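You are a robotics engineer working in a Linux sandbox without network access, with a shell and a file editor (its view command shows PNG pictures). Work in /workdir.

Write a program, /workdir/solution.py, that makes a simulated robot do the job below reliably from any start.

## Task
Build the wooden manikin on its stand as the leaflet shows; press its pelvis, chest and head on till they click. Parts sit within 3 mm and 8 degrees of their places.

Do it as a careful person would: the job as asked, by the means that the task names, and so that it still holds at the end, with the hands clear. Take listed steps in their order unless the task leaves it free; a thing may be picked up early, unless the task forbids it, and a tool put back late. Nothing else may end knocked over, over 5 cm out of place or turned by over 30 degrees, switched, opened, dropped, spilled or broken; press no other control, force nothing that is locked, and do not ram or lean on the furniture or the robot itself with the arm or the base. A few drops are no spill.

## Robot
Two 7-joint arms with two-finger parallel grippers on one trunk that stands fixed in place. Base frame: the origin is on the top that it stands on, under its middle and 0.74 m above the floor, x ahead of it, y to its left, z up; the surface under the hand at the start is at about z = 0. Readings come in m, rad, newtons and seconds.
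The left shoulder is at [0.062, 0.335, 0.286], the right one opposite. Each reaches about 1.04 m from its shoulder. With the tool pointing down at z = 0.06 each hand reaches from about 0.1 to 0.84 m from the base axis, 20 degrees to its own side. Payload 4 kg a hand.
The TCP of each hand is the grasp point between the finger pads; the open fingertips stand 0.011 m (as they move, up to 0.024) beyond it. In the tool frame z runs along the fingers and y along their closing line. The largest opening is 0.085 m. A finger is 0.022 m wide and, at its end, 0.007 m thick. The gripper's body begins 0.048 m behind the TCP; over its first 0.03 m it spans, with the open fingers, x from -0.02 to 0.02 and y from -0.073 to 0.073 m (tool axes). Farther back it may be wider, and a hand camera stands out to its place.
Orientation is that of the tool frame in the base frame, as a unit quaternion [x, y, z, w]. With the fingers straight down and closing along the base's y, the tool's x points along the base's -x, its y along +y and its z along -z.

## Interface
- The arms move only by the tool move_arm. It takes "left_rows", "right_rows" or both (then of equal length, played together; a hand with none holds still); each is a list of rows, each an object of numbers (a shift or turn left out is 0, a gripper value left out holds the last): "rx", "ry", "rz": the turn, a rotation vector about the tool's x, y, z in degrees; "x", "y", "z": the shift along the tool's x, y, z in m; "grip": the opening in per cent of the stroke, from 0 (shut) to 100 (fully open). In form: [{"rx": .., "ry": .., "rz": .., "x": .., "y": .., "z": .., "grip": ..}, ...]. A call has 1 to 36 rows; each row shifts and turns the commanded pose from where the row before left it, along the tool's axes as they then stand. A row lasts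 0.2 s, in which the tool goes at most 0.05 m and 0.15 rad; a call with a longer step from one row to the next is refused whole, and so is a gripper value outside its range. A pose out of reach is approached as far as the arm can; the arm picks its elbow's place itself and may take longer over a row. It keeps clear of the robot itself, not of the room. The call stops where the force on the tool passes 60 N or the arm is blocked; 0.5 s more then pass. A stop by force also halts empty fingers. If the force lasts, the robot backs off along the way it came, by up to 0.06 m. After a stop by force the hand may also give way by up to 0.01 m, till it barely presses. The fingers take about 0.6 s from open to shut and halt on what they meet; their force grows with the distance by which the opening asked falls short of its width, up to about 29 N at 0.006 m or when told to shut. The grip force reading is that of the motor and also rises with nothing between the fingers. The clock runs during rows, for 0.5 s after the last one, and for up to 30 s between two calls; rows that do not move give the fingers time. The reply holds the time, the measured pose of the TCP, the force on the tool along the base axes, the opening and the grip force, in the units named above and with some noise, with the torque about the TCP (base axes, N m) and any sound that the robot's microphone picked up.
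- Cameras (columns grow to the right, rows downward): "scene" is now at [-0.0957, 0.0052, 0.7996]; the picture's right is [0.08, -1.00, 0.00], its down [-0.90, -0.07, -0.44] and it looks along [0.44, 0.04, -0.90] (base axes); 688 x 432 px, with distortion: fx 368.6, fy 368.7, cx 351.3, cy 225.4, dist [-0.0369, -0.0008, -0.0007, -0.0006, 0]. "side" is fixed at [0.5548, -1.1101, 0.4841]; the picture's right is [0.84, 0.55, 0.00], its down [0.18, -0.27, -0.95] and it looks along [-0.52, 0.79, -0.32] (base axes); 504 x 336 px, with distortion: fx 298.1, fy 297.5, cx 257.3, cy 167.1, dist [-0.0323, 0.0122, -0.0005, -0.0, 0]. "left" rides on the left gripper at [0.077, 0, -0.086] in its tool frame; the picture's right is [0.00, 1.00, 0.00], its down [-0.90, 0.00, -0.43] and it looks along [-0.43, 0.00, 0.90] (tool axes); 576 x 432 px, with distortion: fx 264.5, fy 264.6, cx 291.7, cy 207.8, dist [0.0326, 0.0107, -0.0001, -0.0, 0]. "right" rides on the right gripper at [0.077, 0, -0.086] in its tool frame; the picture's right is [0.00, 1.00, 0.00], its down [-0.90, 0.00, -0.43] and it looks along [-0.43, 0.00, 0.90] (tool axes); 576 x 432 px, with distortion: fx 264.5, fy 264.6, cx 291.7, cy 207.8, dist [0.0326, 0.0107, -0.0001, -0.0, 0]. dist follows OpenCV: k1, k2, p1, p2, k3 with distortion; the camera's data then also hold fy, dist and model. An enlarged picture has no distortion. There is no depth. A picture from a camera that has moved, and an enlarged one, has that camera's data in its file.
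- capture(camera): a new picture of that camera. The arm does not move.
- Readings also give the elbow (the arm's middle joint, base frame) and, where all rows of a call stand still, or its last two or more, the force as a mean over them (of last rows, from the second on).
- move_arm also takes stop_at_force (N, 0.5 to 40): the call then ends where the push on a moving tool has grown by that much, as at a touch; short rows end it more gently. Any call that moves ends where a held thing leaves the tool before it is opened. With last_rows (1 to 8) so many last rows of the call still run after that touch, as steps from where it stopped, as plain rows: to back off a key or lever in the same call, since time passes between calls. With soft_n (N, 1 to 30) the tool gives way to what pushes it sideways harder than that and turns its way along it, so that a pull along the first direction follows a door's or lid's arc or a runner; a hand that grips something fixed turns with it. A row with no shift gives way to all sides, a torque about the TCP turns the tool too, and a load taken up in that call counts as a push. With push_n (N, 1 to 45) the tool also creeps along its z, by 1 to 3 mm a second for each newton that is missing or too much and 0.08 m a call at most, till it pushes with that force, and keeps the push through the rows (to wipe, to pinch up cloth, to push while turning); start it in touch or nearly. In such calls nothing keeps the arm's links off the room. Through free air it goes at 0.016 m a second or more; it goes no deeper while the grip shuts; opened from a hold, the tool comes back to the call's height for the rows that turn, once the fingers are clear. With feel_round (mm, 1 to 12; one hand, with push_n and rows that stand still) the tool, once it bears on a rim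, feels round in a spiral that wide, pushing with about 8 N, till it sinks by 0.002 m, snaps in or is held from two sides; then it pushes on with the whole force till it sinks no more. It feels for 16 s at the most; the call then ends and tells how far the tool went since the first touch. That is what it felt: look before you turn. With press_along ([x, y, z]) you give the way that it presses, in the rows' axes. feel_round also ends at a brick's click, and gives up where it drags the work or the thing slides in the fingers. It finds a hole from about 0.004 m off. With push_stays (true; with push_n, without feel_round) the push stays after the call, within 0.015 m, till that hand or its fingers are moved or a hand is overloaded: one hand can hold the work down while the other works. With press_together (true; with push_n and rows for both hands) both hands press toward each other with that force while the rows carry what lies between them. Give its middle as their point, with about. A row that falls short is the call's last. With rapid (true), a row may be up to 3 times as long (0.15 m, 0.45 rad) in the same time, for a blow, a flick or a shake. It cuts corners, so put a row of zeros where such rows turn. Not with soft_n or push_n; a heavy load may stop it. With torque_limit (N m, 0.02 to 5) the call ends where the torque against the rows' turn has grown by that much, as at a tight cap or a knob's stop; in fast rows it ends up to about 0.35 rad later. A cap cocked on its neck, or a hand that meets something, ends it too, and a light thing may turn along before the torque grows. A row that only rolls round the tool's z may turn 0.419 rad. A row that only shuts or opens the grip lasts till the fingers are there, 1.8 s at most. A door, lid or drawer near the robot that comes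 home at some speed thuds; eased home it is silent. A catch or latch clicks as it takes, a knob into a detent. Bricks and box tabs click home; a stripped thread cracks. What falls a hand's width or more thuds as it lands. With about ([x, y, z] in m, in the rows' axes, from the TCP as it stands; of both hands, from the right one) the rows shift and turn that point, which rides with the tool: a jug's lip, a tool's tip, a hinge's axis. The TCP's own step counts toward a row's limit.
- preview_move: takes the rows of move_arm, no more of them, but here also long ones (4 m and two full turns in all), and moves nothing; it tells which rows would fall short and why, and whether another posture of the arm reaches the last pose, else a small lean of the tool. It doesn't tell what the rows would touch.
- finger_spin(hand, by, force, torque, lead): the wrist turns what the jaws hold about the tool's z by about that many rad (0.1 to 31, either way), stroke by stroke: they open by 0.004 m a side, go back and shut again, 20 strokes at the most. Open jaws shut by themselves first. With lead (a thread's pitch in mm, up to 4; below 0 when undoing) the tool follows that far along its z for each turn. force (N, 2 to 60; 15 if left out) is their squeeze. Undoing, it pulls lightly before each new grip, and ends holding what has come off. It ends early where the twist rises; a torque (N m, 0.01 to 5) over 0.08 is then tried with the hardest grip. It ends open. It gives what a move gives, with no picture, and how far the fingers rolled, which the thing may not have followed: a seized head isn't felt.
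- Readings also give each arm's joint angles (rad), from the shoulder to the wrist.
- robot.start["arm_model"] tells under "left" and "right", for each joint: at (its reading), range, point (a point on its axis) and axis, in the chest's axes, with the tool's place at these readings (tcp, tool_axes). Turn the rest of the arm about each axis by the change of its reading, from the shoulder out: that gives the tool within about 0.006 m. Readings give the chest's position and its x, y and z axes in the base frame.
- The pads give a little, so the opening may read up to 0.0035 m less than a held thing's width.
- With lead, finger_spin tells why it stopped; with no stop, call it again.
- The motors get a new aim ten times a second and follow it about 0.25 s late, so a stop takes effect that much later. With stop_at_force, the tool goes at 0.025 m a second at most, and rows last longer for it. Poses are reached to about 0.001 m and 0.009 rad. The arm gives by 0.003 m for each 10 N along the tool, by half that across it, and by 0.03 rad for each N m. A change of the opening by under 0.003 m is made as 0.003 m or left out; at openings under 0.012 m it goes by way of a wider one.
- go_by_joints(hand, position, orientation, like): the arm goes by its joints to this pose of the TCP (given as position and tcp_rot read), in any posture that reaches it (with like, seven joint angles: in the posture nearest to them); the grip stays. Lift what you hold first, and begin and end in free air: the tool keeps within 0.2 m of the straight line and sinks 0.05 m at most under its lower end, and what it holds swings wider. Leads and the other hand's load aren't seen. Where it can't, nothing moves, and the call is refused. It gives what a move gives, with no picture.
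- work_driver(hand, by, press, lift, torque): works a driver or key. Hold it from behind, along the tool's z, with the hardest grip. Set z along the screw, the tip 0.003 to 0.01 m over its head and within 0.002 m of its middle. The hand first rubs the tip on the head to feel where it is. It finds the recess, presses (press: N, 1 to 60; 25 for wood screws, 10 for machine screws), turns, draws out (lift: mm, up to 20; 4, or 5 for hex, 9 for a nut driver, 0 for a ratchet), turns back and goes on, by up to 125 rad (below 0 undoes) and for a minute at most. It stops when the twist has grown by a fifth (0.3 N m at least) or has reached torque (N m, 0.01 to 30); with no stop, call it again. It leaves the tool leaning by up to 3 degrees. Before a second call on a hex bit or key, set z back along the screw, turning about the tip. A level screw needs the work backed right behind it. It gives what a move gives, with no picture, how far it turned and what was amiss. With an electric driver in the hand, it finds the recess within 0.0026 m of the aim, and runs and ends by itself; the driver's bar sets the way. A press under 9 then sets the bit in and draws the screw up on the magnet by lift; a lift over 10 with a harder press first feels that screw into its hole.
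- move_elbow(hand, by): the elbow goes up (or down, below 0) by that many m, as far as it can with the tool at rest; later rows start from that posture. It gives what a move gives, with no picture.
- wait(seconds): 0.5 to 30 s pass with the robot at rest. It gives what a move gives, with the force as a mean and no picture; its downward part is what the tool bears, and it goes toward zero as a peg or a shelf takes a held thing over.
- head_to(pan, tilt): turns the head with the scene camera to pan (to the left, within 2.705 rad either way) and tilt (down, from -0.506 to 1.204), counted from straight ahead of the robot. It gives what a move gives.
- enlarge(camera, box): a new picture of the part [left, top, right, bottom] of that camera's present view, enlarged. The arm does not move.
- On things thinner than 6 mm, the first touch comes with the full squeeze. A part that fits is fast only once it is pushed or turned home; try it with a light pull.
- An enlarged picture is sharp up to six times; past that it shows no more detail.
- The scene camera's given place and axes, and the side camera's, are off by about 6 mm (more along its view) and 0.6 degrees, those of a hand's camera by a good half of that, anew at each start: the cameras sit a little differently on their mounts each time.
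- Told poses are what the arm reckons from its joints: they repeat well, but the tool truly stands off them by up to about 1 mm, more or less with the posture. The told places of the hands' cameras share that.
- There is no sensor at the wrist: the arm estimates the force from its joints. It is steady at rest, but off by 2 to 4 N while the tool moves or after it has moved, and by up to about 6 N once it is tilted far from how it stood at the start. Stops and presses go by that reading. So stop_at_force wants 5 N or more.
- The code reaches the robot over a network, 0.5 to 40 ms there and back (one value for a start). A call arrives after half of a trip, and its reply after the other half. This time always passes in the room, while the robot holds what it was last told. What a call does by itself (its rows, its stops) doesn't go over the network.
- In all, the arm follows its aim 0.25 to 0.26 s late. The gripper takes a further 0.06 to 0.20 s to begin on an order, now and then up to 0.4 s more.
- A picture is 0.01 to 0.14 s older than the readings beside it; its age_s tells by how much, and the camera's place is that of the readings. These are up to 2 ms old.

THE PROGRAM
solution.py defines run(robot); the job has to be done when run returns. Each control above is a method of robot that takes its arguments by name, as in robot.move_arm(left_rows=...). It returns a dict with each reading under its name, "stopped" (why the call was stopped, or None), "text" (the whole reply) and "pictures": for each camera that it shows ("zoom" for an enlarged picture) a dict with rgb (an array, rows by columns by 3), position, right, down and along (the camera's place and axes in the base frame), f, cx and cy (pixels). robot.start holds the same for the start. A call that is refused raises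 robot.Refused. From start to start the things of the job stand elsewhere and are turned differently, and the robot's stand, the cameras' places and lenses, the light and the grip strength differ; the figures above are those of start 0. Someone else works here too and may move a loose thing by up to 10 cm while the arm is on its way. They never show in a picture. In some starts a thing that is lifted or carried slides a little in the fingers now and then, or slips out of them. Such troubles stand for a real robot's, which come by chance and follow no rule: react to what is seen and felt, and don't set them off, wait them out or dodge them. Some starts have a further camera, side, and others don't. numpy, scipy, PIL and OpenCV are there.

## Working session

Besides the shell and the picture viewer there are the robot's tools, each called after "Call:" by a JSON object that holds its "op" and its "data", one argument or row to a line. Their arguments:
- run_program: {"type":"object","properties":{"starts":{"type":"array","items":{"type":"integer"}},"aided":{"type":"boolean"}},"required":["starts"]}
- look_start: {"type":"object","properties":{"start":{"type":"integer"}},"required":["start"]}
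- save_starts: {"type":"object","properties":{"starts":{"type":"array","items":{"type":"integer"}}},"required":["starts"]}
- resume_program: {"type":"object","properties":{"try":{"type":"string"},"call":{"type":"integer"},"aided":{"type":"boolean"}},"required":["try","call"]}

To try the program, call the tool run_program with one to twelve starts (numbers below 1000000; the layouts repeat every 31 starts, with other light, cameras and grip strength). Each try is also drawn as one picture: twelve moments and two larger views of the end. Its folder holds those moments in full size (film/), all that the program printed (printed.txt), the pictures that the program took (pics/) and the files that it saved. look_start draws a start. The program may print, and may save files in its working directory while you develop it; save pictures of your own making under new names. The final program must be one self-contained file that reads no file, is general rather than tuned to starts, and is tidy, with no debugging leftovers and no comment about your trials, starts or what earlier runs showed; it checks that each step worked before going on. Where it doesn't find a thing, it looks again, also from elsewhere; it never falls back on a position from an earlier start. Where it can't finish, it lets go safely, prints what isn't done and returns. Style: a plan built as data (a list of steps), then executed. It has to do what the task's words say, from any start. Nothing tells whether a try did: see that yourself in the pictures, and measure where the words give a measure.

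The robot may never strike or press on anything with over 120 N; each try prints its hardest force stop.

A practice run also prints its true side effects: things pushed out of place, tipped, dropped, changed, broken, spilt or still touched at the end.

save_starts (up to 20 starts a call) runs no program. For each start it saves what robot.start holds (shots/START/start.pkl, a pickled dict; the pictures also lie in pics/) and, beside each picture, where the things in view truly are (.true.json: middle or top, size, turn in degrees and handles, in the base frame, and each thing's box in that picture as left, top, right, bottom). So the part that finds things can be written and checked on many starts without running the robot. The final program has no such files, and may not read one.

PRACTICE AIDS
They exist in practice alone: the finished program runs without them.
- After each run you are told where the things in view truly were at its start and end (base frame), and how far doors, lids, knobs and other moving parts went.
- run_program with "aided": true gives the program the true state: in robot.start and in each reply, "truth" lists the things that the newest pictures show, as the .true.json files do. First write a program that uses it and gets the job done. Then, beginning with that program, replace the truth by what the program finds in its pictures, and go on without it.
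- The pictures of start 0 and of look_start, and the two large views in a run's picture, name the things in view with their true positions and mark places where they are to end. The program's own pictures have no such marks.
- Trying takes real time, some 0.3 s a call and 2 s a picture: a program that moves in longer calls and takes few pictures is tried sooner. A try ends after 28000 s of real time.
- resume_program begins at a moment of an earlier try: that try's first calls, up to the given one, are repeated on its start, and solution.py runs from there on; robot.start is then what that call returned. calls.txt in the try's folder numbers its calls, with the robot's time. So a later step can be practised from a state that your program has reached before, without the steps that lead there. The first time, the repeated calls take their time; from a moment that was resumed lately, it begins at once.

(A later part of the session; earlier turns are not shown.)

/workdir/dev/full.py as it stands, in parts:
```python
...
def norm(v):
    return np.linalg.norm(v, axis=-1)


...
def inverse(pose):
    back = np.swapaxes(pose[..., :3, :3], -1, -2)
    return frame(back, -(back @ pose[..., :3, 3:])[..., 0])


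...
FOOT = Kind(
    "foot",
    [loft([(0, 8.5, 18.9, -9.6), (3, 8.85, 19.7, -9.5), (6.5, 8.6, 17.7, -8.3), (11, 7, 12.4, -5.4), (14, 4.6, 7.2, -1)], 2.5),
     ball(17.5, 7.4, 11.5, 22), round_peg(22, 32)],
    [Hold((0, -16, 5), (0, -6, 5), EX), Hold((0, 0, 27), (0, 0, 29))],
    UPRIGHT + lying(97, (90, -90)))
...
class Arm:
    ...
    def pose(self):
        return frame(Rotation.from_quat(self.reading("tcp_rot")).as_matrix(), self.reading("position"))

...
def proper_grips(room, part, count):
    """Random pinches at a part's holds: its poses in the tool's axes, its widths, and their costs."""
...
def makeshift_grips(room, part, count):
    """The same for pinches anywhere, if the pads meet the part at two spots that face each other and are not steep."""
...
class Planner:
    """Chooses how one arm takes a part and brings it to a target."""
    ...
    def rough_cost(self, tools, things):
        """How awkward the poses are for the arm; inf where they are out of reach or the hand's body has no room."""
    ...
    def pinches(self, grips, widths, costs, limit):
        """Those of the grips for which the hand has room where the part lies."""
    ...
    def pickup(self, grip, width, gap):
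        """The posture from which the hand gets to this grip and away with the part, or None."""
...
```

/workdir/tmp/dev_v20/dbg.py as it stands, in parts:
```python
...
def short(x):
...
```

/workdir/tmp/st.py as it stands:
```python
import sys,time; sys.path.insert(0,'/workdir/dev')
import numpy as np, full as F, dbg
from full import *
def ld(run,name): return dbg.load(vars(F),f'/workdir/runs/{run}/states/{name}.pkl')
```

```bash
cd /workdir; cat dev/f_room.py; cat dev/b_shapes.py
```

```text
from e_arm import *


# ---------------------------------------------------------------- the room

def box_between(low, high):
    return shift((np.array(low) + high) / 2), (np.array(high) - low) / 2


def viewpoints(arm, eyes, target, rolls, aside=0.0):
    """Tool poses that put the camera at the eyes, with the target in the part of the picture that the fingers leave free."""
    along = unit(target - eyes)
    right = unit(np.cross(along, EZ) - 0.001 * EY)
    axes = np.stack([right, np.cross(along, right), along], -1) @ rot(EZ, rolls) @ rot(EX, -17 * DEG) @ rot(EY, aside)
    return frame(axes, eyes) @ inverse(arm.mount)


def direction(azimuth, elevation):
    return np.stack(np.broadcast_arrays(np.cos(azimuth) * np.cos(elevation), np.sin(azimuth) * np.cos(elevation), np.sin(elevation)), -1)


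TABLE = box_between((-1, -2, -0.5), (2, 2, 0))
MAST_FOOT = box_between((-0.1, -0.047, 0), (0.072, 0.047, 0.11))
MAST = np.r_[np.c_[np.linspace((-0.01, 0, 0.1), (-0.12, 0, 0.8), 24), np.full(24, 0.036)], [(-0.12, 0, 0.82, 0.13)]]


class Room:
    """The robot, what it knows of its surroundings, and how it looks at them."""

    def __init__(self, robot):
        self.link, self.rng = Link(robot), np.random.default_rng(0)
        self.arms = [Arm(self.link, hand, self.rng) for hand in HANDS]
        self.stand = None
        self.loose, self.built = [], []     # the parts that lie about, and those that sit in their places
        self.clutter = np.zeros((0, 3))     # points of other things on the table
        self.boards = []
        self.missed = []                    # tool poses at which a grasp has failed
        self.furniture = [box_between((0.68, -2, 0), (2, 2, 2)), box_between((0.4, -2, 0), (1, 2, 0.28))]
        self.unseen = [box_between((-0.05, -2, 0), (1, 2, 0.18))]

    def other(self, arm):
        return self.arms[arm is self.arms[0]]

    def ground(self):
        return Obstacles([TABLE] + self.boards, points=self.disc())

    def floor(self, points):
        """The height of the table, a board or the stand's disc under or just beside each point."""
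        height = STAND_HEIGHT * (norm((points - self.stand.pose[:3, 3])[..., :2]) < STAND_RADIUS + 0.002)
        for pose, half in self.boards:
            height = np.maximum(height, BOARD_HEIGHT * (np.abs(apply(inverse(pose), points))[..., :2] < half[:2] + 0.002).all(-1))
        return height

    def things(self, arm, without=(), extra=(), parked=False):
        """Everything but the ground that an arm must keep off, with the other arm as it stands or parked."""
        bodies = [body for body in self.loose + self.built + list(extra) if body not in without]
        if self.other(arm).load is not None and not parked:
            bodies.append(self.other(arm).carried)
        points = [self.clutter] + [body.skin for body in bodies]
        if self.stand is not None:
            points.append(self.stand.skin[self.stand.skin[:, 2] > STAND_HEIGHT + 0.001])
        balls = np.concatenate([MAST, arm.column, self.other(arm).balls(HOME if parked else None)])
        return Obstacles([MAST_FOOT] + self.furniture + self.unseen, balls, np.concatenate(points))

    def disc(self):
        return self.stand.skin[self.stand.skin[:, 2] < STAND_HEIGHT + 0.001]

    def airspace(self, arm, parked=False):
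        """The bounds for long moves, which also keep out of the layer in which a part may have come to stand unseen."""
        return self.things(arm, parked=parked).plus([box_between((-0.05, -2, -1), (2, 2, 0.075))])

    def look(self, arm, points=None, box=None):
        """An enlarged view of the points from where the hand is, or None if they are out of sight."""
        box = arm.camera.box_round(arm.pose @ arm.mount, points) if box is None else box
        if box is None:
            return None
        picture = arm.camera.enlarge(box)
        screens = np.concatenate([MAST] + [each.balls(fine=True) for each in self.arms])
        return View(picture, arm.pose @ arm.mount, arm.camera.tint, screens)

    def peer(self, arm, eye, target, scatter=0.04, rolls=(0, np.pi), aside=0.0):
        """Brings the hand's camera near the eye, looking at the target; tells whether that could be done."""
        moves = self.rng.normal(0, 1, (150, 3)) * np.linspace(0, 2 * scatter, 150)[:, None]
        turns = self.rng.normal(0, 1, 150) * np.linspace(0, 0.5, 150)
        tools = viewpoints(arm, eye + moves, target, self.rng.choice(rolls, 150) + turns, aside)
        return arm.visit(tools, norm(moves) / scatter + 2 * np.abs(turns), self.airspace(arm))

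    def watch(self, arm, points, taken, keep_off=np.zeros((0, 4))):
        """A view of the points from the side, across the directions that are taken already; None if there is none to be had."""
        target, count = points.mean(0), 2500
        nearest = 0.13 + 1.1 * norm(points - target).max()
        azimuth, elevation, distance = self.rng.uniform((-np.pi, 8 * DEG, nearest), (np.pi, 50 * DEG, nearest + 0.22), (count, 3)).T
        eyes = target + distance[:, None] * direction(azimuth, elevation)
        tools = viewpoints(arm, eyes, target, self.rng.uniform(-np.pi, np.pi, count), self.rng.uniform(-25, 25, count) * DEG)
        costs = 8 * distance + 2 * np.abs(elevation - 22 * DEG)
        for view in taken:
            alike = np.cos(azimuth - np.arctan2(*(view.pose[:2, 3] - target[:2])[::-1])) ** 2
            costs += 3 * alike + 2 * alike ** 4
        obstacles = self.airspace(arm).plus(balls=keep_off)
        free = np.flatnonzero(arm.within_reach(tools))
        free = free[obstacles.gap_at(tools[free], HAND_BULK) > 0.02] if len(free) else free
        screens = np.concatenate([MAST, arm.column, self.other(arm).balls(fine=True)])
        few = points[::1 + len(points) // 40]
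        costs[free] += [6 * hidden(eyes[i], few, screens).mean() for i in free]
        return self.look(arm, points) if len(free) and arm.visit(tools[free], costs[free], obstacles) else None

    def park(self, arm):
        arm.travel(HOME, self.airspace(arm))

    def set_fingers(self, arm, gap):
        """Brings the empty fingers to an opening; where something stands between or beside them, the hand first draws back."""
        before, tools = arm.gap, arm.aim @ shift(-np.outer(np.arange(0, 0.07, 0.015), EZ))
        sweep = np.concatenate([hand_balls(each) for each in np.linspace(before, gap, 8)])
        back = self.things(arm).gap_at(tools, sweep, 0.008).argmax()
        if back:
            arm.slide(tools[back], tolerance=0.02)
        arm.grip(gap)
        if arm.gap > gap + 0.004:
            arm.grip(before)
            raise Trouble(f"something is between the {arm.hand} hand's fingers")

    def make_way(self, arm):
        """Parks the other arm, so that this one can withdraw."""
        try:
            self.park(self.other(arm))
        except NoWay:
            if Obstacles([], self.other(arm).balls()).gap_at(np.array(arm.trail), HAND_BULK).min() < 0.005:
                raise

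    # Getting ready.

    def raise_hands(self):
        for arm in self.arms:
            high = frame(arm.pose[:3, :3], np.maximum(arm.pose[:3, 3], (-1, -1, 0.36)))
            if norm(high[:3, 3] - arm.pose[:3, 3]) > 0.005:
                arm.slide(high, step=0.03)

    def find_stand(self):
        """Looks over the table from several places till the stand's white soles show."""
        grid = Grid((-0.05, -1, 0), (0.7, 1.1, 0), 0.004)
        for x, y in ((0.2, 0.25), (0.2, -0.1), (0.25, 0.6), (0.35, 0.1), (0.35, 0.45), (0.25, -0.45)):
            arm = self.arms[y < 0]
            self.park(self.other(arm))
            if not self.peer(arm, np.array([x, y, 0.55]), np.array([0.27, y, 0])):
                continue
            for spot in dark_discs(self.look(arm, box=np.r_[0, 0, arm.camera.size]), grid):
                guess = shift((*spot, STAND_HEIGHT))
                view = self.look(arm, apply(guess, STAND.pieces[0]))
                pose = view and match_marks(view, guess, np.arange(0, 180, 5) * DEG)
                if pose is not None:
                    self.stand = Body(STAND, frame(rot(EZ, np.arctan2(pose[1, 0], pose[0, 0])), (*pose[:2, 3], STAND_HEIGHT)))
                    x, y = pose[:2, 3]
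                    self.furniture = [box_between((x + 0.47, -2, 0), (2, 2, 2)), box_between((-1, y + 0.97, 0), (2, 2, 2)),
                                      box_between((-0.05, -2, 0), (1, y - 0.47, 0.16)),
                                      box_between((0.42, -2, 0), (1, y - 0.47, 0.28))]
                    self.unseen = [box_between((0, y - 0.5, 0), (1, y + 0.5, 0.09)),
                                   box_between((x + 0.21, y - 0.35, 0), (1, y + 0.35, 0.28))]
                    return
        raise Trouble("the stand is not to be seen")

    def calibrate(self, arm):
        """Finds how the hand's camera sits on its mount, from views of the stand's soles."""
        self.park(self.other(arm))
        target = place(self.stand.pose, SOLE_MARKS.mean((0, 1)))
        toward = np.arctan2(*(arm.chain.shoulder - target)[1::-1])
        far = norm((arm.chain.shoulder - target)[:2]) > 0.65
        sightings, tints = [], []
        for distance, azimuth, elevation, roll, aside in CALIBRATION:
            eye = target + distance * direction(toward + azimuth * DEG / (1 + far), (elevation - 12 * far) * DEG)
            if not self.peer(arm, eye, target, 0.03, [roll * DEG], aside * DEG):
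                continue
            view = self.look(arm, apply(self.stand.pose, STAND.pieces[0] * 1.15))
            pose = view and match_marks(view, self.stand.pose, [0])
            if pose is not None:
                sightings.append((arm.pose, inverse(view.pose) @ pose))
                ring = apply(pose, STAND.pieces[0][:40] * (1.2, 1.2, 1))
                tints.append([sample(hue, view.project(ring[view.shows(ring)])[None])[0] for hue in view.hues])
        if len(sightings) < 4:
            raise Trouble(f"the {arm.hand} camera does not see the stand well enough")
        arm.camera.tint = arm.camera.tint + np.median(np.concatenate(tints, 1), 1)
        tools, seen = np.array(sightings).swapaxes(0, 1)
        marks = SOLE_MARKS[:, ::12].reshape(-1, 3)
        wanted = apply(seen, marks)

        def misfit(x):
            stand = nudged(self.stand.pose, np.r_[x[6:9], 0, 0, x[9]])
            local = apply(inverse(tools @ nudged(arm.mount, x[:6])) @ stand, marks)
            across = local[..., :2] * wanted[..., 2:] / local[..., 2:] - wanted[..., :2]
            middle = across.mean(1, keepdims=True)
            return np.r_[middle.ravel() / 0.0005, (across - middle).ravel() / 0.0002, x[:6] / spread(5, 0.6), x[8] / 0.001]

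        x = least_squares(misfit, np.zeros(10), x_scale=0.001, loss="soft_l1").x
        arm.mount, self.stand.pose = nudged(arm.mount, x[:6]), nudged(self.stand.pose, np.r_[x[6:8], 0, 0, 0, x[9]])

    def overview(self, scatter):
        """Views of the whole table round the stand, from near and far."""
        views = []
        y = self.stand.pose[1, 3]
        for ahead, left in OVERVIEW + self.rng.normal(0, scatter, (len(OVERVIEW), 2)):
            arm = self.arms[bool(y + left < 0)]
            self.park(self.other(arm))
            if self.peer(arm, np.array([ahead, y + left, 0.49 + 2 * scatter]), np.array([0.25, y + 0.9 * left, 0])):
                views += [self.look(arm, box=box) for box in arm.camera.halves()]
        return views

    def survey(self, wanted):
        """Finds the parts that lie about, and what stands round them; while some are missing, it looks again from elsewhere."""
        y, views = self.stand.pose[1, 3], []
        for scatter, more in ((0, 0), (0.05, 0.12)):
            views += self.overview(scatter)
            grid = Grid((0.04 - more, y - 0.47 - more), (0.52 + more / 2, y + 0.42), 0.002)
            self.loose = find_parts(views, grid, wanted, self.built)
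            if len(self.loose) == len(wanted):
                break
        self.boards, pegs = find_boards(views, grid, self.loose + self.built)
        wood = find_clutter(views, grid, self.loose + self.built)
        self.clutter = np.concatenate([wood[(wood[:, 1] < y + 0.38) & (wood[:, 0] > 0.03)], pegs])
        leaflet = find_leaflet(views, self.stand)
        self.unseen = [self.unseen[-1] if leaflet is None else leaflet]


# Distance, azimuth from the arm's side, elevation, roll, and how far aside the picture shows the stand.
CALIBRATION = ((0.38, 0, 70, 0, 0), (0.25, -40, 60, 0, 25), (0.36, -50, 50, 60, -25), (0.25, 0, 45, 90, 0),
               (0.37, 0, 45, 0, 25), (0.25, 45, 55, -60, -25), (0.36, 50, 55, -90, 10), (0.27, 10, 75, -20, -10))
OVERVIEW = ((0.12, -0.34), (0.4, -0.34), (0.4, -0.12), (0.12, -0.12), (0.12, 0.12), (0.4, 0.12), (0.4, 0.34), (0.12, 0.34))
from a_base import *


# ---------------------------------------------------------------- shapes (given in mm)

def loft(rings, power=2.0, count=40):
    """Corners of a convex body through level rings (z, half width[, half depth[, middle's y]])."""
    angle = np.arange(count) * 2 * np.pi / count
    x, y = (np.sign(v) * np.abs(v) ** (2 / power) for v in (np.cos(angle), np.sin(angle)))
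    filled = [tuple(ring) + (ring[1], 0)[len(ring) - 2:] for ring in rings]
    return np.concatenate([np.c_[a * x, b * y + middle, np.full(count, z)] for z, a, b, middle in filled])


def ball(middle, radius, low, high):
    angles = np.linspace(*np.arcsin(np.clip((np.array([low, high]) - middle) / radius, -0.99, 0.99)), 9)
    return loft(np.c_[middle + radius * np.sin(angles), radius * np.cos(angles)], count=32)


def round_peg(low, high, chamfer=1.2):
    return loft([(low, 2.95), (high - chamfer, 2.95), (high, 2.95 - chamfer)], count=20)


def square_peg(low, high, half):
    return loft([(low, half), (high - 0.3, half), (high, half - 0.3)], power=16, count=16)


def along_x(rings):
    return loft(rings)[:, ::-1]


def surface(pieces, inset=0.0, spacing=0.002):
    """Points spread over the faces of convex pieces, or a little under them."""
    found = []
    for corners in pieces:
        faces = ConvexHull(corners).equations + (0, 0, 0, inset)
        spans = [np.arange(low - spacing / 2, high + spacing, spacing) for low, high in zip(corners.min(0), corners.max(0))]
        grid = np.stack(np.meshgrid(*spans), -1).reshape(-1, 3)
        height = grid @ faces[:, :3].T + faces[:, 3]
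        nearest, height = height.argmax(1), height.max(1)
        points = (grid - height[:, None] * faces[nearest, :3])[np.abs(height) < 0.6 * spacing]
        found.append(points[(points @ faces[:, :3].T + faces[:, 3]).max(1) < 0.1 * spacing])
    return np.concatenate(found)


def thinned(points, spacing):
    return points[np.unique(np.round(points / spacing), axis=0, return_index=True)[1]]


@dataclass
class Hold:
    """A way to pinch a part: the pads' middle lies between two points, and they close along an axis."""
    start: tuple
    end: tuple
    closing: tuple = None       # None: any way across the part's own z
    cost: float = 0.0
    width: float = 0.0          # less than this between the pads, and they bear on a taper that may wedge out


class Kind:
    """A sort of part. Its origin is the mouth of its socket, and its z points up once it is seated."""

    def __init__(self, name, pieces, holds, rests, lays=None, turns=1, play=0.3):
        self.name, self.holds = name, holds
        self.turns = turns          # how many turns about its z look alike; 0 for all
        self.play = play * MM       # how far off its peg it may come down
        self.rests = rests          # its downward directions as it may be found,
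        self.lays = lays or rests[:2]       # and as it may be set down
        self.pieces = [piece * MM for piece in pieces]
        self.corners = np.concatenate(self.pieces)
        self.middle = (self.corners.min(0) + self.corners.max(0)) / 2
        self.radius = norm(self.corners - self.middle).max()

    @cached_property
    def skin(self):
        return surface(self.pieces)

    @cached_property
    def slants(self):
        """Downward directions all round, as for a part that is propped on something."""
        return [down for tilt in range(15, 180, 20)
                for down in lying(tilt, np.arange(0, 360 / (self.turns or 360), 22 / np.sin(tilt * DEG)))]

    @cached_property
    def volume(self):
        return sum(ConvexHull(piece).volume for piece in self.pieces)

    @cached_property
    def balls(self):
        """Few small spheres that stand for the part while it is carried."""
        points = thinned(self.skin, 0.007)
        return np.c_[points, np.full(len(points), 0.0005)]

    @cached_property
    def core(self):
        """Few points just under the skin."""
        return thinned(surface(self.pieces, 0.0018), 0.006)


def lying(tilt, ways):
    """Downward directions, in a part's own axes, when its z is tilted by so many degrees."""
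    return [rot(EZ, way * DEG) @ rot(EX, tilt * DEG) @ -EZ for way in ways]


def rolled(*rolls):
    """The same for the upper arm, when it is rolled about its length."""
    return [rot(EX, roll * DEG) @ rot(EY, 12 * DEG * np.cos(roll * DEG)) @ -EZ for roll in rolls]


UPRIGHT = [-EZ]
FOOT = Kind(
    "foot",
    [loft([(0, 8.5, 18.9, -9.6), (3, 8.85, 19.7, -9.5), (6.5, 8.6, 17.7, -8.3), (11, 7, 12.4, -5.4), (14, 4.6, 7.2, -1)], 2.5),
     ball(17.5, 7.4, 11.5, 22), round_peg(22, 32)],
    [Hold((0, -16, 5), (0, -6, 5), EX), Hold((0, 0, 27), (0, 0, 29))],
    UPRIGHT + lying(97, (90, -90)))
SHIN = Kind(
    "shin",
    [loft([(0, 6.6), (29.5, 9.5), (38.1, 10.15), (45.5, 9.6), (53.5, 8.1)]), ball(55.7, 8.85, 52, 61), round_peg(61, 71)],
    [Hold((0, 0, 34), (0, 0, 43))], UPRIGHT + lying(87, (0,)) + lying(101, (0,)), turns=0, play=0.8)
THIGH = Kind(
    "thigh",
    [loft([(0, 8.2), (28, 11.05), (41.5, 11.8), (49.3, 11.05), (55.8, 9.15)]), ball(57.4, 9.35, 54, 63), round_peg(63, 71, 2)],
    [Hold((0, 0, 34), (0, 0, 43))], UPRIGHT + lying(87, (0,)) + lying(101, (0,)), turns=0, play=0.8)
PELVIS = Kind(
    "pelvis",
    [loft([(0, 25.95, 14.25), (4, 28.95, 15.95), (12, 28.95, 15.95), (23, 25.95, 14.3), (31, 21, 11.55), (33, 16.9, 9.45)], 2.6, 56),
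     square_peg(33, 63, 3)],
    [Hold((0, 0, 8), (0, 0, 10), axis) for axis in (EX, EY)] + [Hold((0, 0, 42), (0, 0, 54), axis, 1.0) for axis in (EX, EY)],
    UPRIGHT + lying(99, (0,)) + lying(111, (0,)) + lying(100, (90,)), turns=2, play=0.5)
WAIST = Kind(
    "waist", [ball(9.1, 15.3, 0, 18.2)], [Hold((0, 0, 9), (0, 0, 9))],
    UPRIGHT + lying(33, (0,)) + lying(80, (0,)), turns=0, play=0.4)
CHEST = Kind(
    "chest",
    [loft([(0, 15.75, 9.6), (4, 19.8, 12.1), (20, 24.85, 15.1), (36, 27.9, 16.75), (46, 26.8, 16), (53, 19.85, 12.05)], 2.6, 56),
     ball(55.15, 7.8, 53, 60), round_peg(60, 71)]
    + [piece + (side * 38, 0, 0) for side in (1, -1)
       for piece in (ball(38, 8.9, 29, 38), square_peg(38, 46.5, 2.6), along_x([(-side * 14, 4.05), (-side * 4, 4.05)]) + 33 * EZ)],
    [Hold((0, 0, 15), (0, 0, 20), EX, width=50.2), Hold((0, 0, 34), (0, 0, 42), EY), Hold((0, 0, 65), (0, 0, 67), None, 3.0)],
    UPRIGHT + lying(84, (0,)) + lying(100, (0,)), turns=2)
HEAD = Kind(
    "head", [loft([(0, 6.45), (4, 9.45), (12, 12.75), (24, 14.75), (33, 13.8), (40, 9.8), (43.5, 4), (44, 0.5)])],
    [Hold((0, 0, 23), (0, 0, 26))], UPRIGHT + lying(80, (0,)) + lying(97, (0,)), turns=0, play=0.8)
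UPPER_ARM = Kind(
    "upper arm",
    [loft([(0, 8.9), (5, 8.8), (9.4, 7.8), (13.6, 3.9)]),
     along_x([(8, 5.45), (14, 7.4), (25.9, 8.1), (40.6, 7.2), (50.5, 5.65)]) @ rot(EY, 19.1 * DEG).T + 11.3 * EZ,
     ball(-4.3, 8.3, -12.6, 1.1) + 55 * EX, round_peg(1.1, 11) + 55 * EX],
    [Hold((19, 0, 4.7), (29, 0, 1.3), rot(rot(EY, 19.1 * DEG) @ EX, roll * DEG) @ EY, abs(roll) / 60) for roll in range(-75, 91, 15)]
    + [Hold((0, 0, 3), (0, 0, 5), rot(EZ, turn * DEG) @ EY, abs(turn) / 60) for turn in (-40, -20, 0, 20, 40)]
    + [Hold((55, 0, -4.3), (55, 0, -4.3), None, 3.0), Hold((0, 0, 6.8), (0, 0, 6.8), EZ, 2.0)] * 2
    + [Hold((27.2, 0, -0.2), (27.2, 0, -0.2), unit((72, 0, -10.4)), 2.0)] * 5,
    rolled(0, 45, -45, 100, -100, 140, -140, 180), lays=rolled(0, 28, -28, 42, -42))
FOREARM = Kind(
    "forearm",
    [loft([(0, 6.55), (11.8, 7.55), (22.4, 7.15), (40.3, 4.9)]), ball(44, 5.1, 40.3, 48),
     loft([(47.1, 4.1, 1.95), (53.9, 7.1, 3.4), (62.8, 7.55, 3.6), (71.8, 6, 2.85), (76, 3, 1.4)])],
    # Its round part has twelve flats, and it turns as it is let go unless two of them lie on the pads.
    [Hold((0, 0, 16), (0, 0, 24), rot(EZ, turn * DEG) @ EX) for turn in range(15, 180, 30)] + [Hold((0, 0, 59), (0, 0, 65), EY, 0.5)] * 3,
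    UPRIGHT + lying(90, (0, 45, 90, 135)), turns=2, play=0.8)
KINDS = (FOOT, SHIN, THIGH, PELVIS, WAIST, CHEST, HEAD, UPPER_ARM, FOREARM)

# The stand's origin is the foot of its rod; the toes point along its -y.
STAND_HEIGHT, STAND_RADIUS, BOARD_HEIGHT = 0.010, 0.055, 0.014
STAND = Kind("stand", [loft([(-10, 55), (0, 55)]), loft([(0, 2), (162, 2)], count=12)]
             + [square_peg(0, 6.5, 2.35) + side * 17 * EX for side in (1, -1)], [], [])
SOLE_MARKS = np.array([loft([(0.1, 10.65, 23.65, -11)], count=72) + side * 17 * EX for side in (1, -1)]) * MM


def finger_reach(gap):
    """How far the fingertips stand beyond the TCP."""
    return np.sqrt(0.0575 ** 2 - (gap / 2 - 0.0057) ** 2) - 0.033


def hand_balls(gap):
    """Spheres (x, y, z, radius) that cover the gripper and its camera, in the tool's axes."""
    return hand_balls_at(round(min(max(gap, 0), 0.085) / MM * 2) / 2)


@cache
def hand_balls_at(gap_mm):
    pad, tip = gap_mm / 2, finger_reach(gap_mm * MM) / MM
    swing = np.arcsin(37 / 57.5) - np.arcsin((pad - 5.7) / 57.5)
    knuckle = (30.6 + 31.8 * np.cos(swing - 0.13), -84 + 31.8 * np.sin(swing - 0.13))
    finger = [(x, pad + 3.7, tip - back, 3.9) for x in (-7.3, -2.4, 2.4, 7.3) for back in (3.8, 8.5, 13.5, 19, 25, 31)]
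    finger += [(x, pad + y, tip - 1.3, 1.3) for x in (-9.7, 9.7) for y in (1.3, 5.7)]
    finger += [(x, pad + y, tip - back, r) for x in (-6, 6) for y, back, r in ((7, 22, 6.5), (10, 32, 8.5), (15, 42, 10))]
    finger += [(x, y, z, 8.5) for x in (-11, 11) for y, z in np.linspace((pad + 7.2, tip - 44.5), (12.7, -77.5), 4)]
    finger += [(x, y, z, 10) for x in (-6, 6) for y, z in np.linspace((pad + 25, tip - 51), knuckle, 4)]
    body = [(0, 0, -70, 20), (0, 23, -84, 24), (0, -23, -84, 24), (0, 0, -118, 44), (80, 0, -96, 22), (55, 0, -112, 15)]
    body += [(0, 0, z, 48) for z in range(-150, -300, -35)]
    body += [(-39, y, z, 16) for y in (-9, 9) for z in (-90, -106)]
    body += [(x, y, -148, 21) for x in (42, 63) for y in (-28, 0, 28)]
    finger = np.array(finger)
    return np.concatenate([finger, finger * (1, -1, 1, 1), body]) * MM


def carried_balls(kind, grip):
    return np.c_[apply(grip, kind.balls[:, :3]), kind.balls[:, 3]]
```

```bash
cd /workdir/tmp; cat > q1.py <<'E'
from st import *
np.set_printoptions(precision=3,suppress=True)
for s in ['s80','s136','s325','s495','s660','s734','s793','s971']:
    b=ld('033_start61',s); r=b.room
    print(s,[(np.round(p.middle*1e3),-p.pose[2,:3],p.pose[:3,1]) for p in r.loose if p.kind is FOOT], len(r.missed))
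b=ld('033_start61','s793'); r=b.room
print([dbg.short(p) for p in r.loose]); print(r.boards, r.stand.pose)
part=[p for p in r.loose if p.kind is FOOT][0]
c=r.clutter; print('clutter near',c[norm((c-part.middle)[:,:2])<0.15])
for arm in r.arms:
    for ease in (0,1):
        pl=Planner(r,arm,part,(),ease)
        for nm,g in (('proper',proper_grips(r,part,4000)),('make',makeshift_grips(r,part,6000))):
            picks=part.pose@inverse(g[0]); rc=pl.rough_cost(picks,pl.before)
            st=pl.pinches(*g,32)
            o=np.argsort(st.costs)[:25]
            ok=[pl.pickup(st.grips[i],st.widths[i],st.gaps[i]) is not None for i in o]
            print(arm.hand,ease,nm,len(g[0]),np.isfinite(rc).sum(),len(st.costs),[(round(st.costs[i],1),int(st.widths[i]*1e3),k) for i,k in zip(o,ok)][:12])
E
python q1.py; ls ../runs/033_start61/fits | tr '\n' ' '
```

```text
s80 [(array([ 91., 248.,  16.]), array([ 0.001, -0.007, -1.   ]), array([-0.935,  0.354,  0.007])), (array([329., 525.,  15.]), array([ 0.003, -0.014, -1.   ]), array([ 0.027, -1.   ,  0.014]))] 0
s136 [(array([ 62., 215.,   6.]), array([-0.968, -0.119,  0.221]), array([-0.814,  0.569,  0.119])), (array([329., 524.,  15.]), array([ 0.006, -0.013, -1.   ]), array([ 0.026, -1.   ,  0.013]))] 0
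s325 [(array([401., 237.,   7.]), array([-0.997,  0.025,  0.079]), array([-0.206, -0.978, -0.025])), (array([ 62., 216.,   5.]), array([-0.968, -0.125,  0.219]), array([-0.814,  0.568,  0.125]))] 1
s495 [(array([381., 130.,   6.]), array([-0.995,  0.001,  0.104]), array([-0.673, -0.739, -0.001])), (array([ 73., 234.,   6.]), array([-0.994,  0.031,  0.107]), array([-0.728,  0.684, -0.031]))] 2
s660 [(array([ 73., 234.,   7.]), array([-0.994,  0.029,  0.105]), array([-0.728,  0.685, -0.029]))] 2
s734 [(array([ 73., 234.,   6.]), array([-0.993,  0.031,  0.11 ]), array([-0.727,  0.686, -0.031]))] 3
s793 [(array([ 71., 236.,   6.]), array([-0.99 ,  0.007,  0.139]), array([-0.771,  0.636, -0.007]))] 4
s971 [(array([ 71., 236.,   6.]), array([-0.99 ,  0.021,  0.136]), array([-0.769,  0.639, -0.021]))] 4
['chest@[349.521 443.763  15.009]', 'pelvis@[360.836 666.267  11.721]', 'head@[344.88  365.649  13.505]', 'thigh@[361.301 213.899  34.913]', 'shin@[377.112 290.137   8.094]', 'thigh@[ 84.255 509.253  35.119]', 'upper arm@[244.584 217.934  20.747]', 'waist@[212.528 647.733  22.904]', 'upper arm@[268.103 583.594  21.156]', 'shin@[294.912 679.93   49.294]', 'foot@[ 70.635 235.601   6.049]', 'forearm@[198.347 573.28   51.728]', 'forearm@[229.213 178.202  51.197]']
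[(array([[ 0.   , -1.   ,  0.   ,  0.232],
       [ 1.   ,  0.   ,  0.   ,  0.183],
       [ 0.   ,  0.   ,  1.   ,  0.   ],
       [ 0.   ,  0.   ,  0.   ,  1.   ]]), array([0.102, 0.091, 0.014])), (array([[ 1.   , -0.018,  0.   ,  0.226],
       [ 0.018,  1.   ,  0.   ,  0.609],
       [ 0.   ,  0.   ,  1.   ,  0.   ],
       [ 0.   ,  0.   ,  0.   ,  1.   ]]), array([0.092, 0.104, 0.014]))] [[-0.    1.    0.    0.2 ]
 [-1.   -0.    0.    0.39]
 [ 0.    0.    1.    0.01]
 [ 0.    0.    0.    1.  ]]
clutter near [[0.158 0.17  0.011]
 [0.158 0.17  0.013]
 [0.158 0.17  0.015]
 ...
 [0.176 0.258 0.018]
 [0.178 0.256 0.018]
 [0.178 0.258 0.018]]
left 0 proper 45 3 3 [(np.float64(16.5), 6, False), (np.float64(16.6), 5, False), (np.float64(16.8), 5, False)]
left 0 make 18 0 0 []
left 1 proper 46 1 1 [(np.float64(16.5), 5, False)]
left 1 make 26 0 0 []
right 0 proper 48 1 1 [(np.float64(16.2), 5, False)]
right 0 make 20 0 0 []
right 1 proper 38 0 0 []
right 1 make 20 2 0 []
1.jpg 10.jpg 11.jpg 12.jpg 13.jpg 14.jpg 15.jpg 16.jpg 17.jpg 18.jpg 19.jpg 2.jpg 20.jpg 21.jpg 22.jpg 23.jpg 24.jpg 25.jpg 26.jpg 27.jpg 28.jpg 29.jpg 3.jpg 30.jpg 31.jpg 32.jpg 33.jpg 34.jpg 35.jpg 36.jpg 37.jpg 38.jpg 39.jpg 4.jpg 40.jpg 41.jpg 42.jpg 43.jpg 44.jpg 45.jpg 46.jpg 47.jpg 48.jpg 49.jpg 5.jpg 50.jpg 51.jpg 52.jpg 53.jpg 54.jpg 55.jpg 56.jpg 57.jpg 58.jpg 6.jpg 7.jpg 8.jpg 9.jpg 
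```

```bash
cd /workdir; sed -n '460,470p' runs/033_start61/calls.txt | cut -c1-250; cat dev/dbg.py | sed -n 1,150p; tmp/L.sh 033_start61 140 150; tmp/L.sh 033_start61 200 228
```

```text
460 1175.7 s enlarge
461 1177.2 s move_arm
462 1177.2 s enlarge
463 1178.4 s move_arm
464 1179.7 s move_arm
465 1181.0 s move_arm
466 1182.3 s move_arm
467 1184.7 s move_arm
468 1188.1 s go_by_joints
469 1190.6 s go_by_joints
470 1194.8 s go_by_joints
"""Development wrapper: logs calls and fits."""
import sys,time,pickle,traceback,functools,os
sys.path.insert(0,'/workdir/tmp')
import numpy as np, cv2
cv2.setNumThreads(1)
from mont import mont
np.set_printoptions(precision=2,suppress=True,linewidth=200)
T0=time.time(); F=None; DEPTH=[0]; N=[0]; NF=[0]; STATE={}
def P(*a):
    global F
    if F is None: F=open('log.txt','w')
    print(f'{time.time()-T0:5.0f} c{N[0]:<4d}'+' '*DEPTH[0],*a,file=F,flush=True)
def short(x):
    if hasattr(x,'hand') and hasattr(x,'chain'): return x.hand
    if hasattr(x,'kind') and hasattr(x,'middle'): return f'{x.kind.name}@{x.middle*1e3}'
    if type(x).__name__ in('Put','Press'): return str(x)
    if type(x).__name__=='Grasp':
        t=x.part.pose@np.linalg.inv(x.grip)
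        return f'G({x.arm.hand} {short(x.part)} w{x.width*1e3:.1f} gap{x.gap*1e3:.1f} cost{x.cost:.1f} z{t[:3,2]} rise{x.target.rise*1e3:.0f})'
    if isinstance(x,float): return '%.4f'%x
    return ''
def dump(name):
    M=STATE['M']; b=STATE.get('builder')
    if b is None: return
    class Pk(pickle.Pickler):
        def persistent_id(s,o):
            if isinstance(o,M['Kind']): return o.name
            if o is b.room.link.robot: return 'robot'
            if isinstance(o,np.ndarray) and o.ndim==3 and o.dtype==np.uint8: return 'img'
            if isinstance(o,M['Chore']): return 'chore'+o.words
    os.makedirs('states',exist_ok=True); Pk(open(f'states/{name}.pkl','wb')).dump(b)
def load(M,path,robot=None):
    kinds={k.name:k for k in M['KINDS']+(M['STAND'],)}; kinds.update({'chore'+s.words:s for s in M['make_plan']() if isinstance(s,M['Chore'])})
    class Up(pickle.Unpickler):
        def persistent_load(s,p): return robot if p=='robot' else np.zeros((1,1,3),np.uint8) if p=='img' else kinds[p]
        def find_class(s,mod,name):
            if mod=='full':
                o=M[name.split('.')[0]]
                for n in name.split('.')[1:]: o=getattr(o,n)
                return o
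            return super().find_class(mod,name)
    b=Up(open(path,'rb')).load()
    b.lost=getattr(b,'lost',[])
    if not hasattr(b.room,'missed'): b.room.missed=[]
    for a in b.room.arms: a.width=getattr(a,'width',0.005)
    for a in b.room.arms: a.column[:,3]=np.where(a.column[:,2]<0.2,0.059,0.064)
    if robot is not None: b.room.link.state.update(robot.start)
    return b
def trace(cls,name):
    f=getattr(cls,name)
    @functools.wraps(f)
    def g(self,*a,**k):
        if name in('put','press','inspect','recover'): STATE['builder']=self; dump('s%d'%N[0])
        P(name,*[short(x) for x in a]); DEPTH[0]+=1
        try: return f(self,*a,**k)
        except Exception as e:
            if not getattr(e,'told',0):
                e.told=1; P('!!',type(e).__name__,e)
                if type(e).__name__ not in('Trouble','NoWay'): P(traceback.format_exc())
                dump('t%d'%N[0])
            raise
        finally: DEPTH[0]-=1
    setattr(cls,name,g)
def install(M,pics=True):
    """M: dict of module globals that hold the names."""
    STATE['M']=M; Link=M['Link']; call=Link.call
    def call2(self,control,**k):
        N[0]+=1; STATE['link']=self
        try: r=call(self,control,**k)
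        except Exception as e:
            P('  > REFUSED',control,e,{a:(np.array(b) if isinstance(b,list) and not a.endswith('rows') else '') for a,b in k.items()},k.get('hand'),np.array(self.state.get(str(k.get('hand'))+'_joint angles')),np.array(self.state.get(str(k.get('hand'))+'_position'))); raise
        odd=[l for l in r.get('text','').split('\n') if not l.startswith(('left_','right_','chest','head','t:','heard','stopped')) and 'joints allow' not in l] if control in('move_arm','go_by_joints') else []
        if odd: P('   ODD',odd)
        snd=[l for l in r.get('text','').split('\n') if 'heard' in l.lower()]
        if 'feel_round' in k: P('   TEXT',{a:b for a,b in r.items() if not a.startswith(('left','right','chest','head','pictures','text','truth'))},[l for l in r['text'].split('\n') if not l.startswith(('left','right','chest','head'))])
        if r.get('stopped') or snd or 'stop_at_force' in k or 'push_n' in k:
            h=k.get('hand') or ('left' if 'left_rows' in k else 'right')
            P('  >',control,h,{a:b for a,b in k.items() if not a.endswith('rows') and a not in('position','orientation','like')},r.get('stopped'),snd,'pos',np.array(r[h+'_position'])*1e3,'F',np.array(r[h+'_contact_force']))
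        return r
    Link.call=call2
    for c,names in (('Room','find_stand calibrate survey'),('Handler','pick check_load bring let_go set_down put_aside free_hands uncover'),('Builder','choose sight settle thread seat put press recover inspect review check_seat reopen note')):
        for n in names.split():
            if n in vars(M[c]): trace(M[c],n)
    B=M['Builder']; hl=B.height_left
    def hl2(self,arm,step,bearers):
        r=hl(self,arm,step,bearers); P('height_left %.1f'%(r*1e3),'exact',arm.exact_pose()[:3,3]*1e3); return r
    B.height_left=hl2
    H=M['Handler']; cl=H.check_load
    def cl2(self,arm):
        a=arm.load; cl(self,arm); b=arm.load; R=arm.pose[:3,:3]
        d=1e3*R@(b.middle-a.middle); r=np.degrees(M['offset'](b.pose,a.pose)[3:])
        if np.linalg.norm(d)>1.5 or np.linalg.norm(r)>4: P('SLID',a.kind.name,d,r)
    H.check_load=cl2
    R=M['Room']; sv=R.survey; ov=R.overview; got=[]
    def ov2(self,*a):
        v=ov(self,*a); got.extend(v); return v
    def sv2(self,wanted):
        got.clear(); sv(self,wanted); P('found',len(self.loose),'of',len(wanted),'views',len(got),[k.name for k in set(wanted) if wanted.count(k)>sum(b.kind is k for b in self.loose)])
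        K=M['KINDS']; STATE['ns']=STATE.get('ns',0)+1
        pickle.dump(dict(views=[dict(rgb=v.rgb,f=v.focal,cx=v.centre[0],cy=v.centre[1],pose=v.pose,tint=v.tint,screens=v.screens) for v in got] if STATE['ns']>1 else [],stand=self.stand.pose,
          wanted=[K.index(k) for k in wanted],loose=[(K.index(b.kind),b.pose) for b in self.loose],built=[(K.index(b.kind),b.pose) for b in self.built],boards=self.boards,clutter=self.clutter,unseen=self.unseen,furniture=self.furniture),open('sv%d.pkl'%STATE['ns'],'wb'))
    wt=R.watch
    def wt2(self,arm,*a):
        v=wt(self,arm,*a)
        if v is None: P('NOVIEW',arm.hand); dump('w%d'%N[0])
        return v
    R.watch=wt2
    R.survey=sv2; R.overview=ov2
    st=B.settle
    def st2(self,arm,goal,play):
        n=N[0]; r=st(self,arm,goal,play); P('settled in',(N[0]-n-1)//2-1,'miss',1e3*(goal[:3,3]-M['place'](r,arm.load.pose[:3,3])),'rot',np.degrees(M['offset'](goal,r@arm.load.pose)[3:]),'exact',arm.exact_pose()[:3,3]*1e3); return r
    B.settle=st2
    fit=M['fit']; offset=M['offset']
    def fit2(views,bodies,spreads,*a,**k):
        r=fit(views,bodies,spreads,*a,**k)
        r.first=list(bodies); who=sys._getframe(1).f_code.co_name
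        if who in('identify','match_marks'): return r
        if not QUIET[0]: show(r,bodies,who)
        return r
    lk=M['likeliest']; QUIET=[0]
    def lk2(fits):
        got=[]
        def each():
            for f in fits: got.append(f); yield f
        QUIET[0]=1
        try: r=lk(each())
        finally: QUIET[0]=0
        who=sys._getframe(1).f_code.co_name
        show(got[0],got[0].first,who)
        if r is not got[0]: show(r,got[0].first,who+' ALT%d/%d'%([g is r for g in got].index(True),len(got)))
        return r
    M['likeliest']=lk2
    def show(r,bodies,who):
        views=r.views
        NF[0]+=1
        P(f'fit{NF[0]}',who,' | '.join(f'{b.kind.name} d{np.round(1e3*(n.middle-b.middle),1)} r{np.round(np.degrees(offset(n.pose,b.pose)[3:]),1)} '+','.join('%d-%d/%d'%(h,m,c) for h,m,c in zip(r.hits[:,i],r.misses[:,i],r.counts[:,i]))+' a%.2f'%r.accord(i) for i,(b,n) in enumerate(zip(bodies,r.bodies))),
          'doubt %.3f'%(1e3*r.doubt(r.bodies[0].pose[:3,3])) if len(bodies)>1 else '')
        if pics and views:
            ims=[]
            for v in r.views:
                im=v.rgb[...,::-1].copy(); im=(255*(im/255.)**0.7).astype(np.uint8)
                for b in r.bodies:
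                    tr=M['mark_outline'] if b.kind is M['STAND'] else M['outline']
                    p,_=tr(v,b,np.zeros(im.shape[:2],np.uint8))
                    if len(p):
                        hid=M['hidden'](v.pose[:3,3],p,v.screens)
                        for q,h in zip(v.project(p),hid): cv2.circle(im,tuple((q.clip(-1e4,1e4)*16).astype(int).tolist()),16,(255,0,0) if h else (0,255,0),-1,cv2.LINE_AA,4)
                ims.append(im)
            os.makedirs('fits',exist_ok=True); mont(ims,len(ims),f'fits/{NF[0]}.jpg',size=(480,400))
    M['fit']=fit2
  280 c145    fit2 pick foot d[-0.1  0.2  0.2] r[0.2 0.3 0.2] 105-1/117,102-4/121 a0.95 
  281 c147      > move_arm right {'stop_at_force': 8} None [] pos [323.8 501.9  45.5] F [ 2.1  0.5 -0.1]
  282 c149    !! Trouble the fingers did not close on the foot
  282 c149  PRINT Trouble at 'put on the left foot': the fingers did not close on the foot.
  282 c149  recover
  282 c150   review
  282 c150   survey 
  402 c203    fit6 set_down foot d[0.2 0.4 0.7] r[-0.3  0.  -0.1] 126-0/126,121-0/121 a0.98 
  404 c203   pick G(right foot@[369.76  76.47  16.77] w5.7 gap10.7 cost4.5 z[-0.34  0.31 -0.89] rise14)
  417 c217    fit7 pick foot d[ 0.4 -0.1 -0.3] r[ 0.2 -0.1  0.3] 137-0/137,140-2/142 a0.97 
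  418 c219      > move_arm right {'stop_at_force': 8} None [] pos [383.8  76.   47.6] F [ 0.4 -0.2  0.6]
  421 c225     fit8 fit_load foot d[-0.1 -0.1 -0.2] r[-0.5 -0.6  0.3] 93-3/96 a0.92 
  421 c225   seat right put on the left foot 
  423 c226       > go_by_joints right {'hand': 'right'} stopped (right hand): the held thing left the tool; the commanded pose is now the measured one ['heard: thud'] pos [327.4 200.2 192. ] F [ 0.8 -
  423 c226     !! Trouble the right arm was stopped on its way: stopped (right hand): the held thing left the tool; the commanded pose is now the measured one
  423 c226  PRINT Trouble at 'put on the left foot': the right arm was stopped on its way: stopped (right hand): the held thing left the tool; the commanded pose is now the measured one.
  423 c226  recover
  423 c227   review
```

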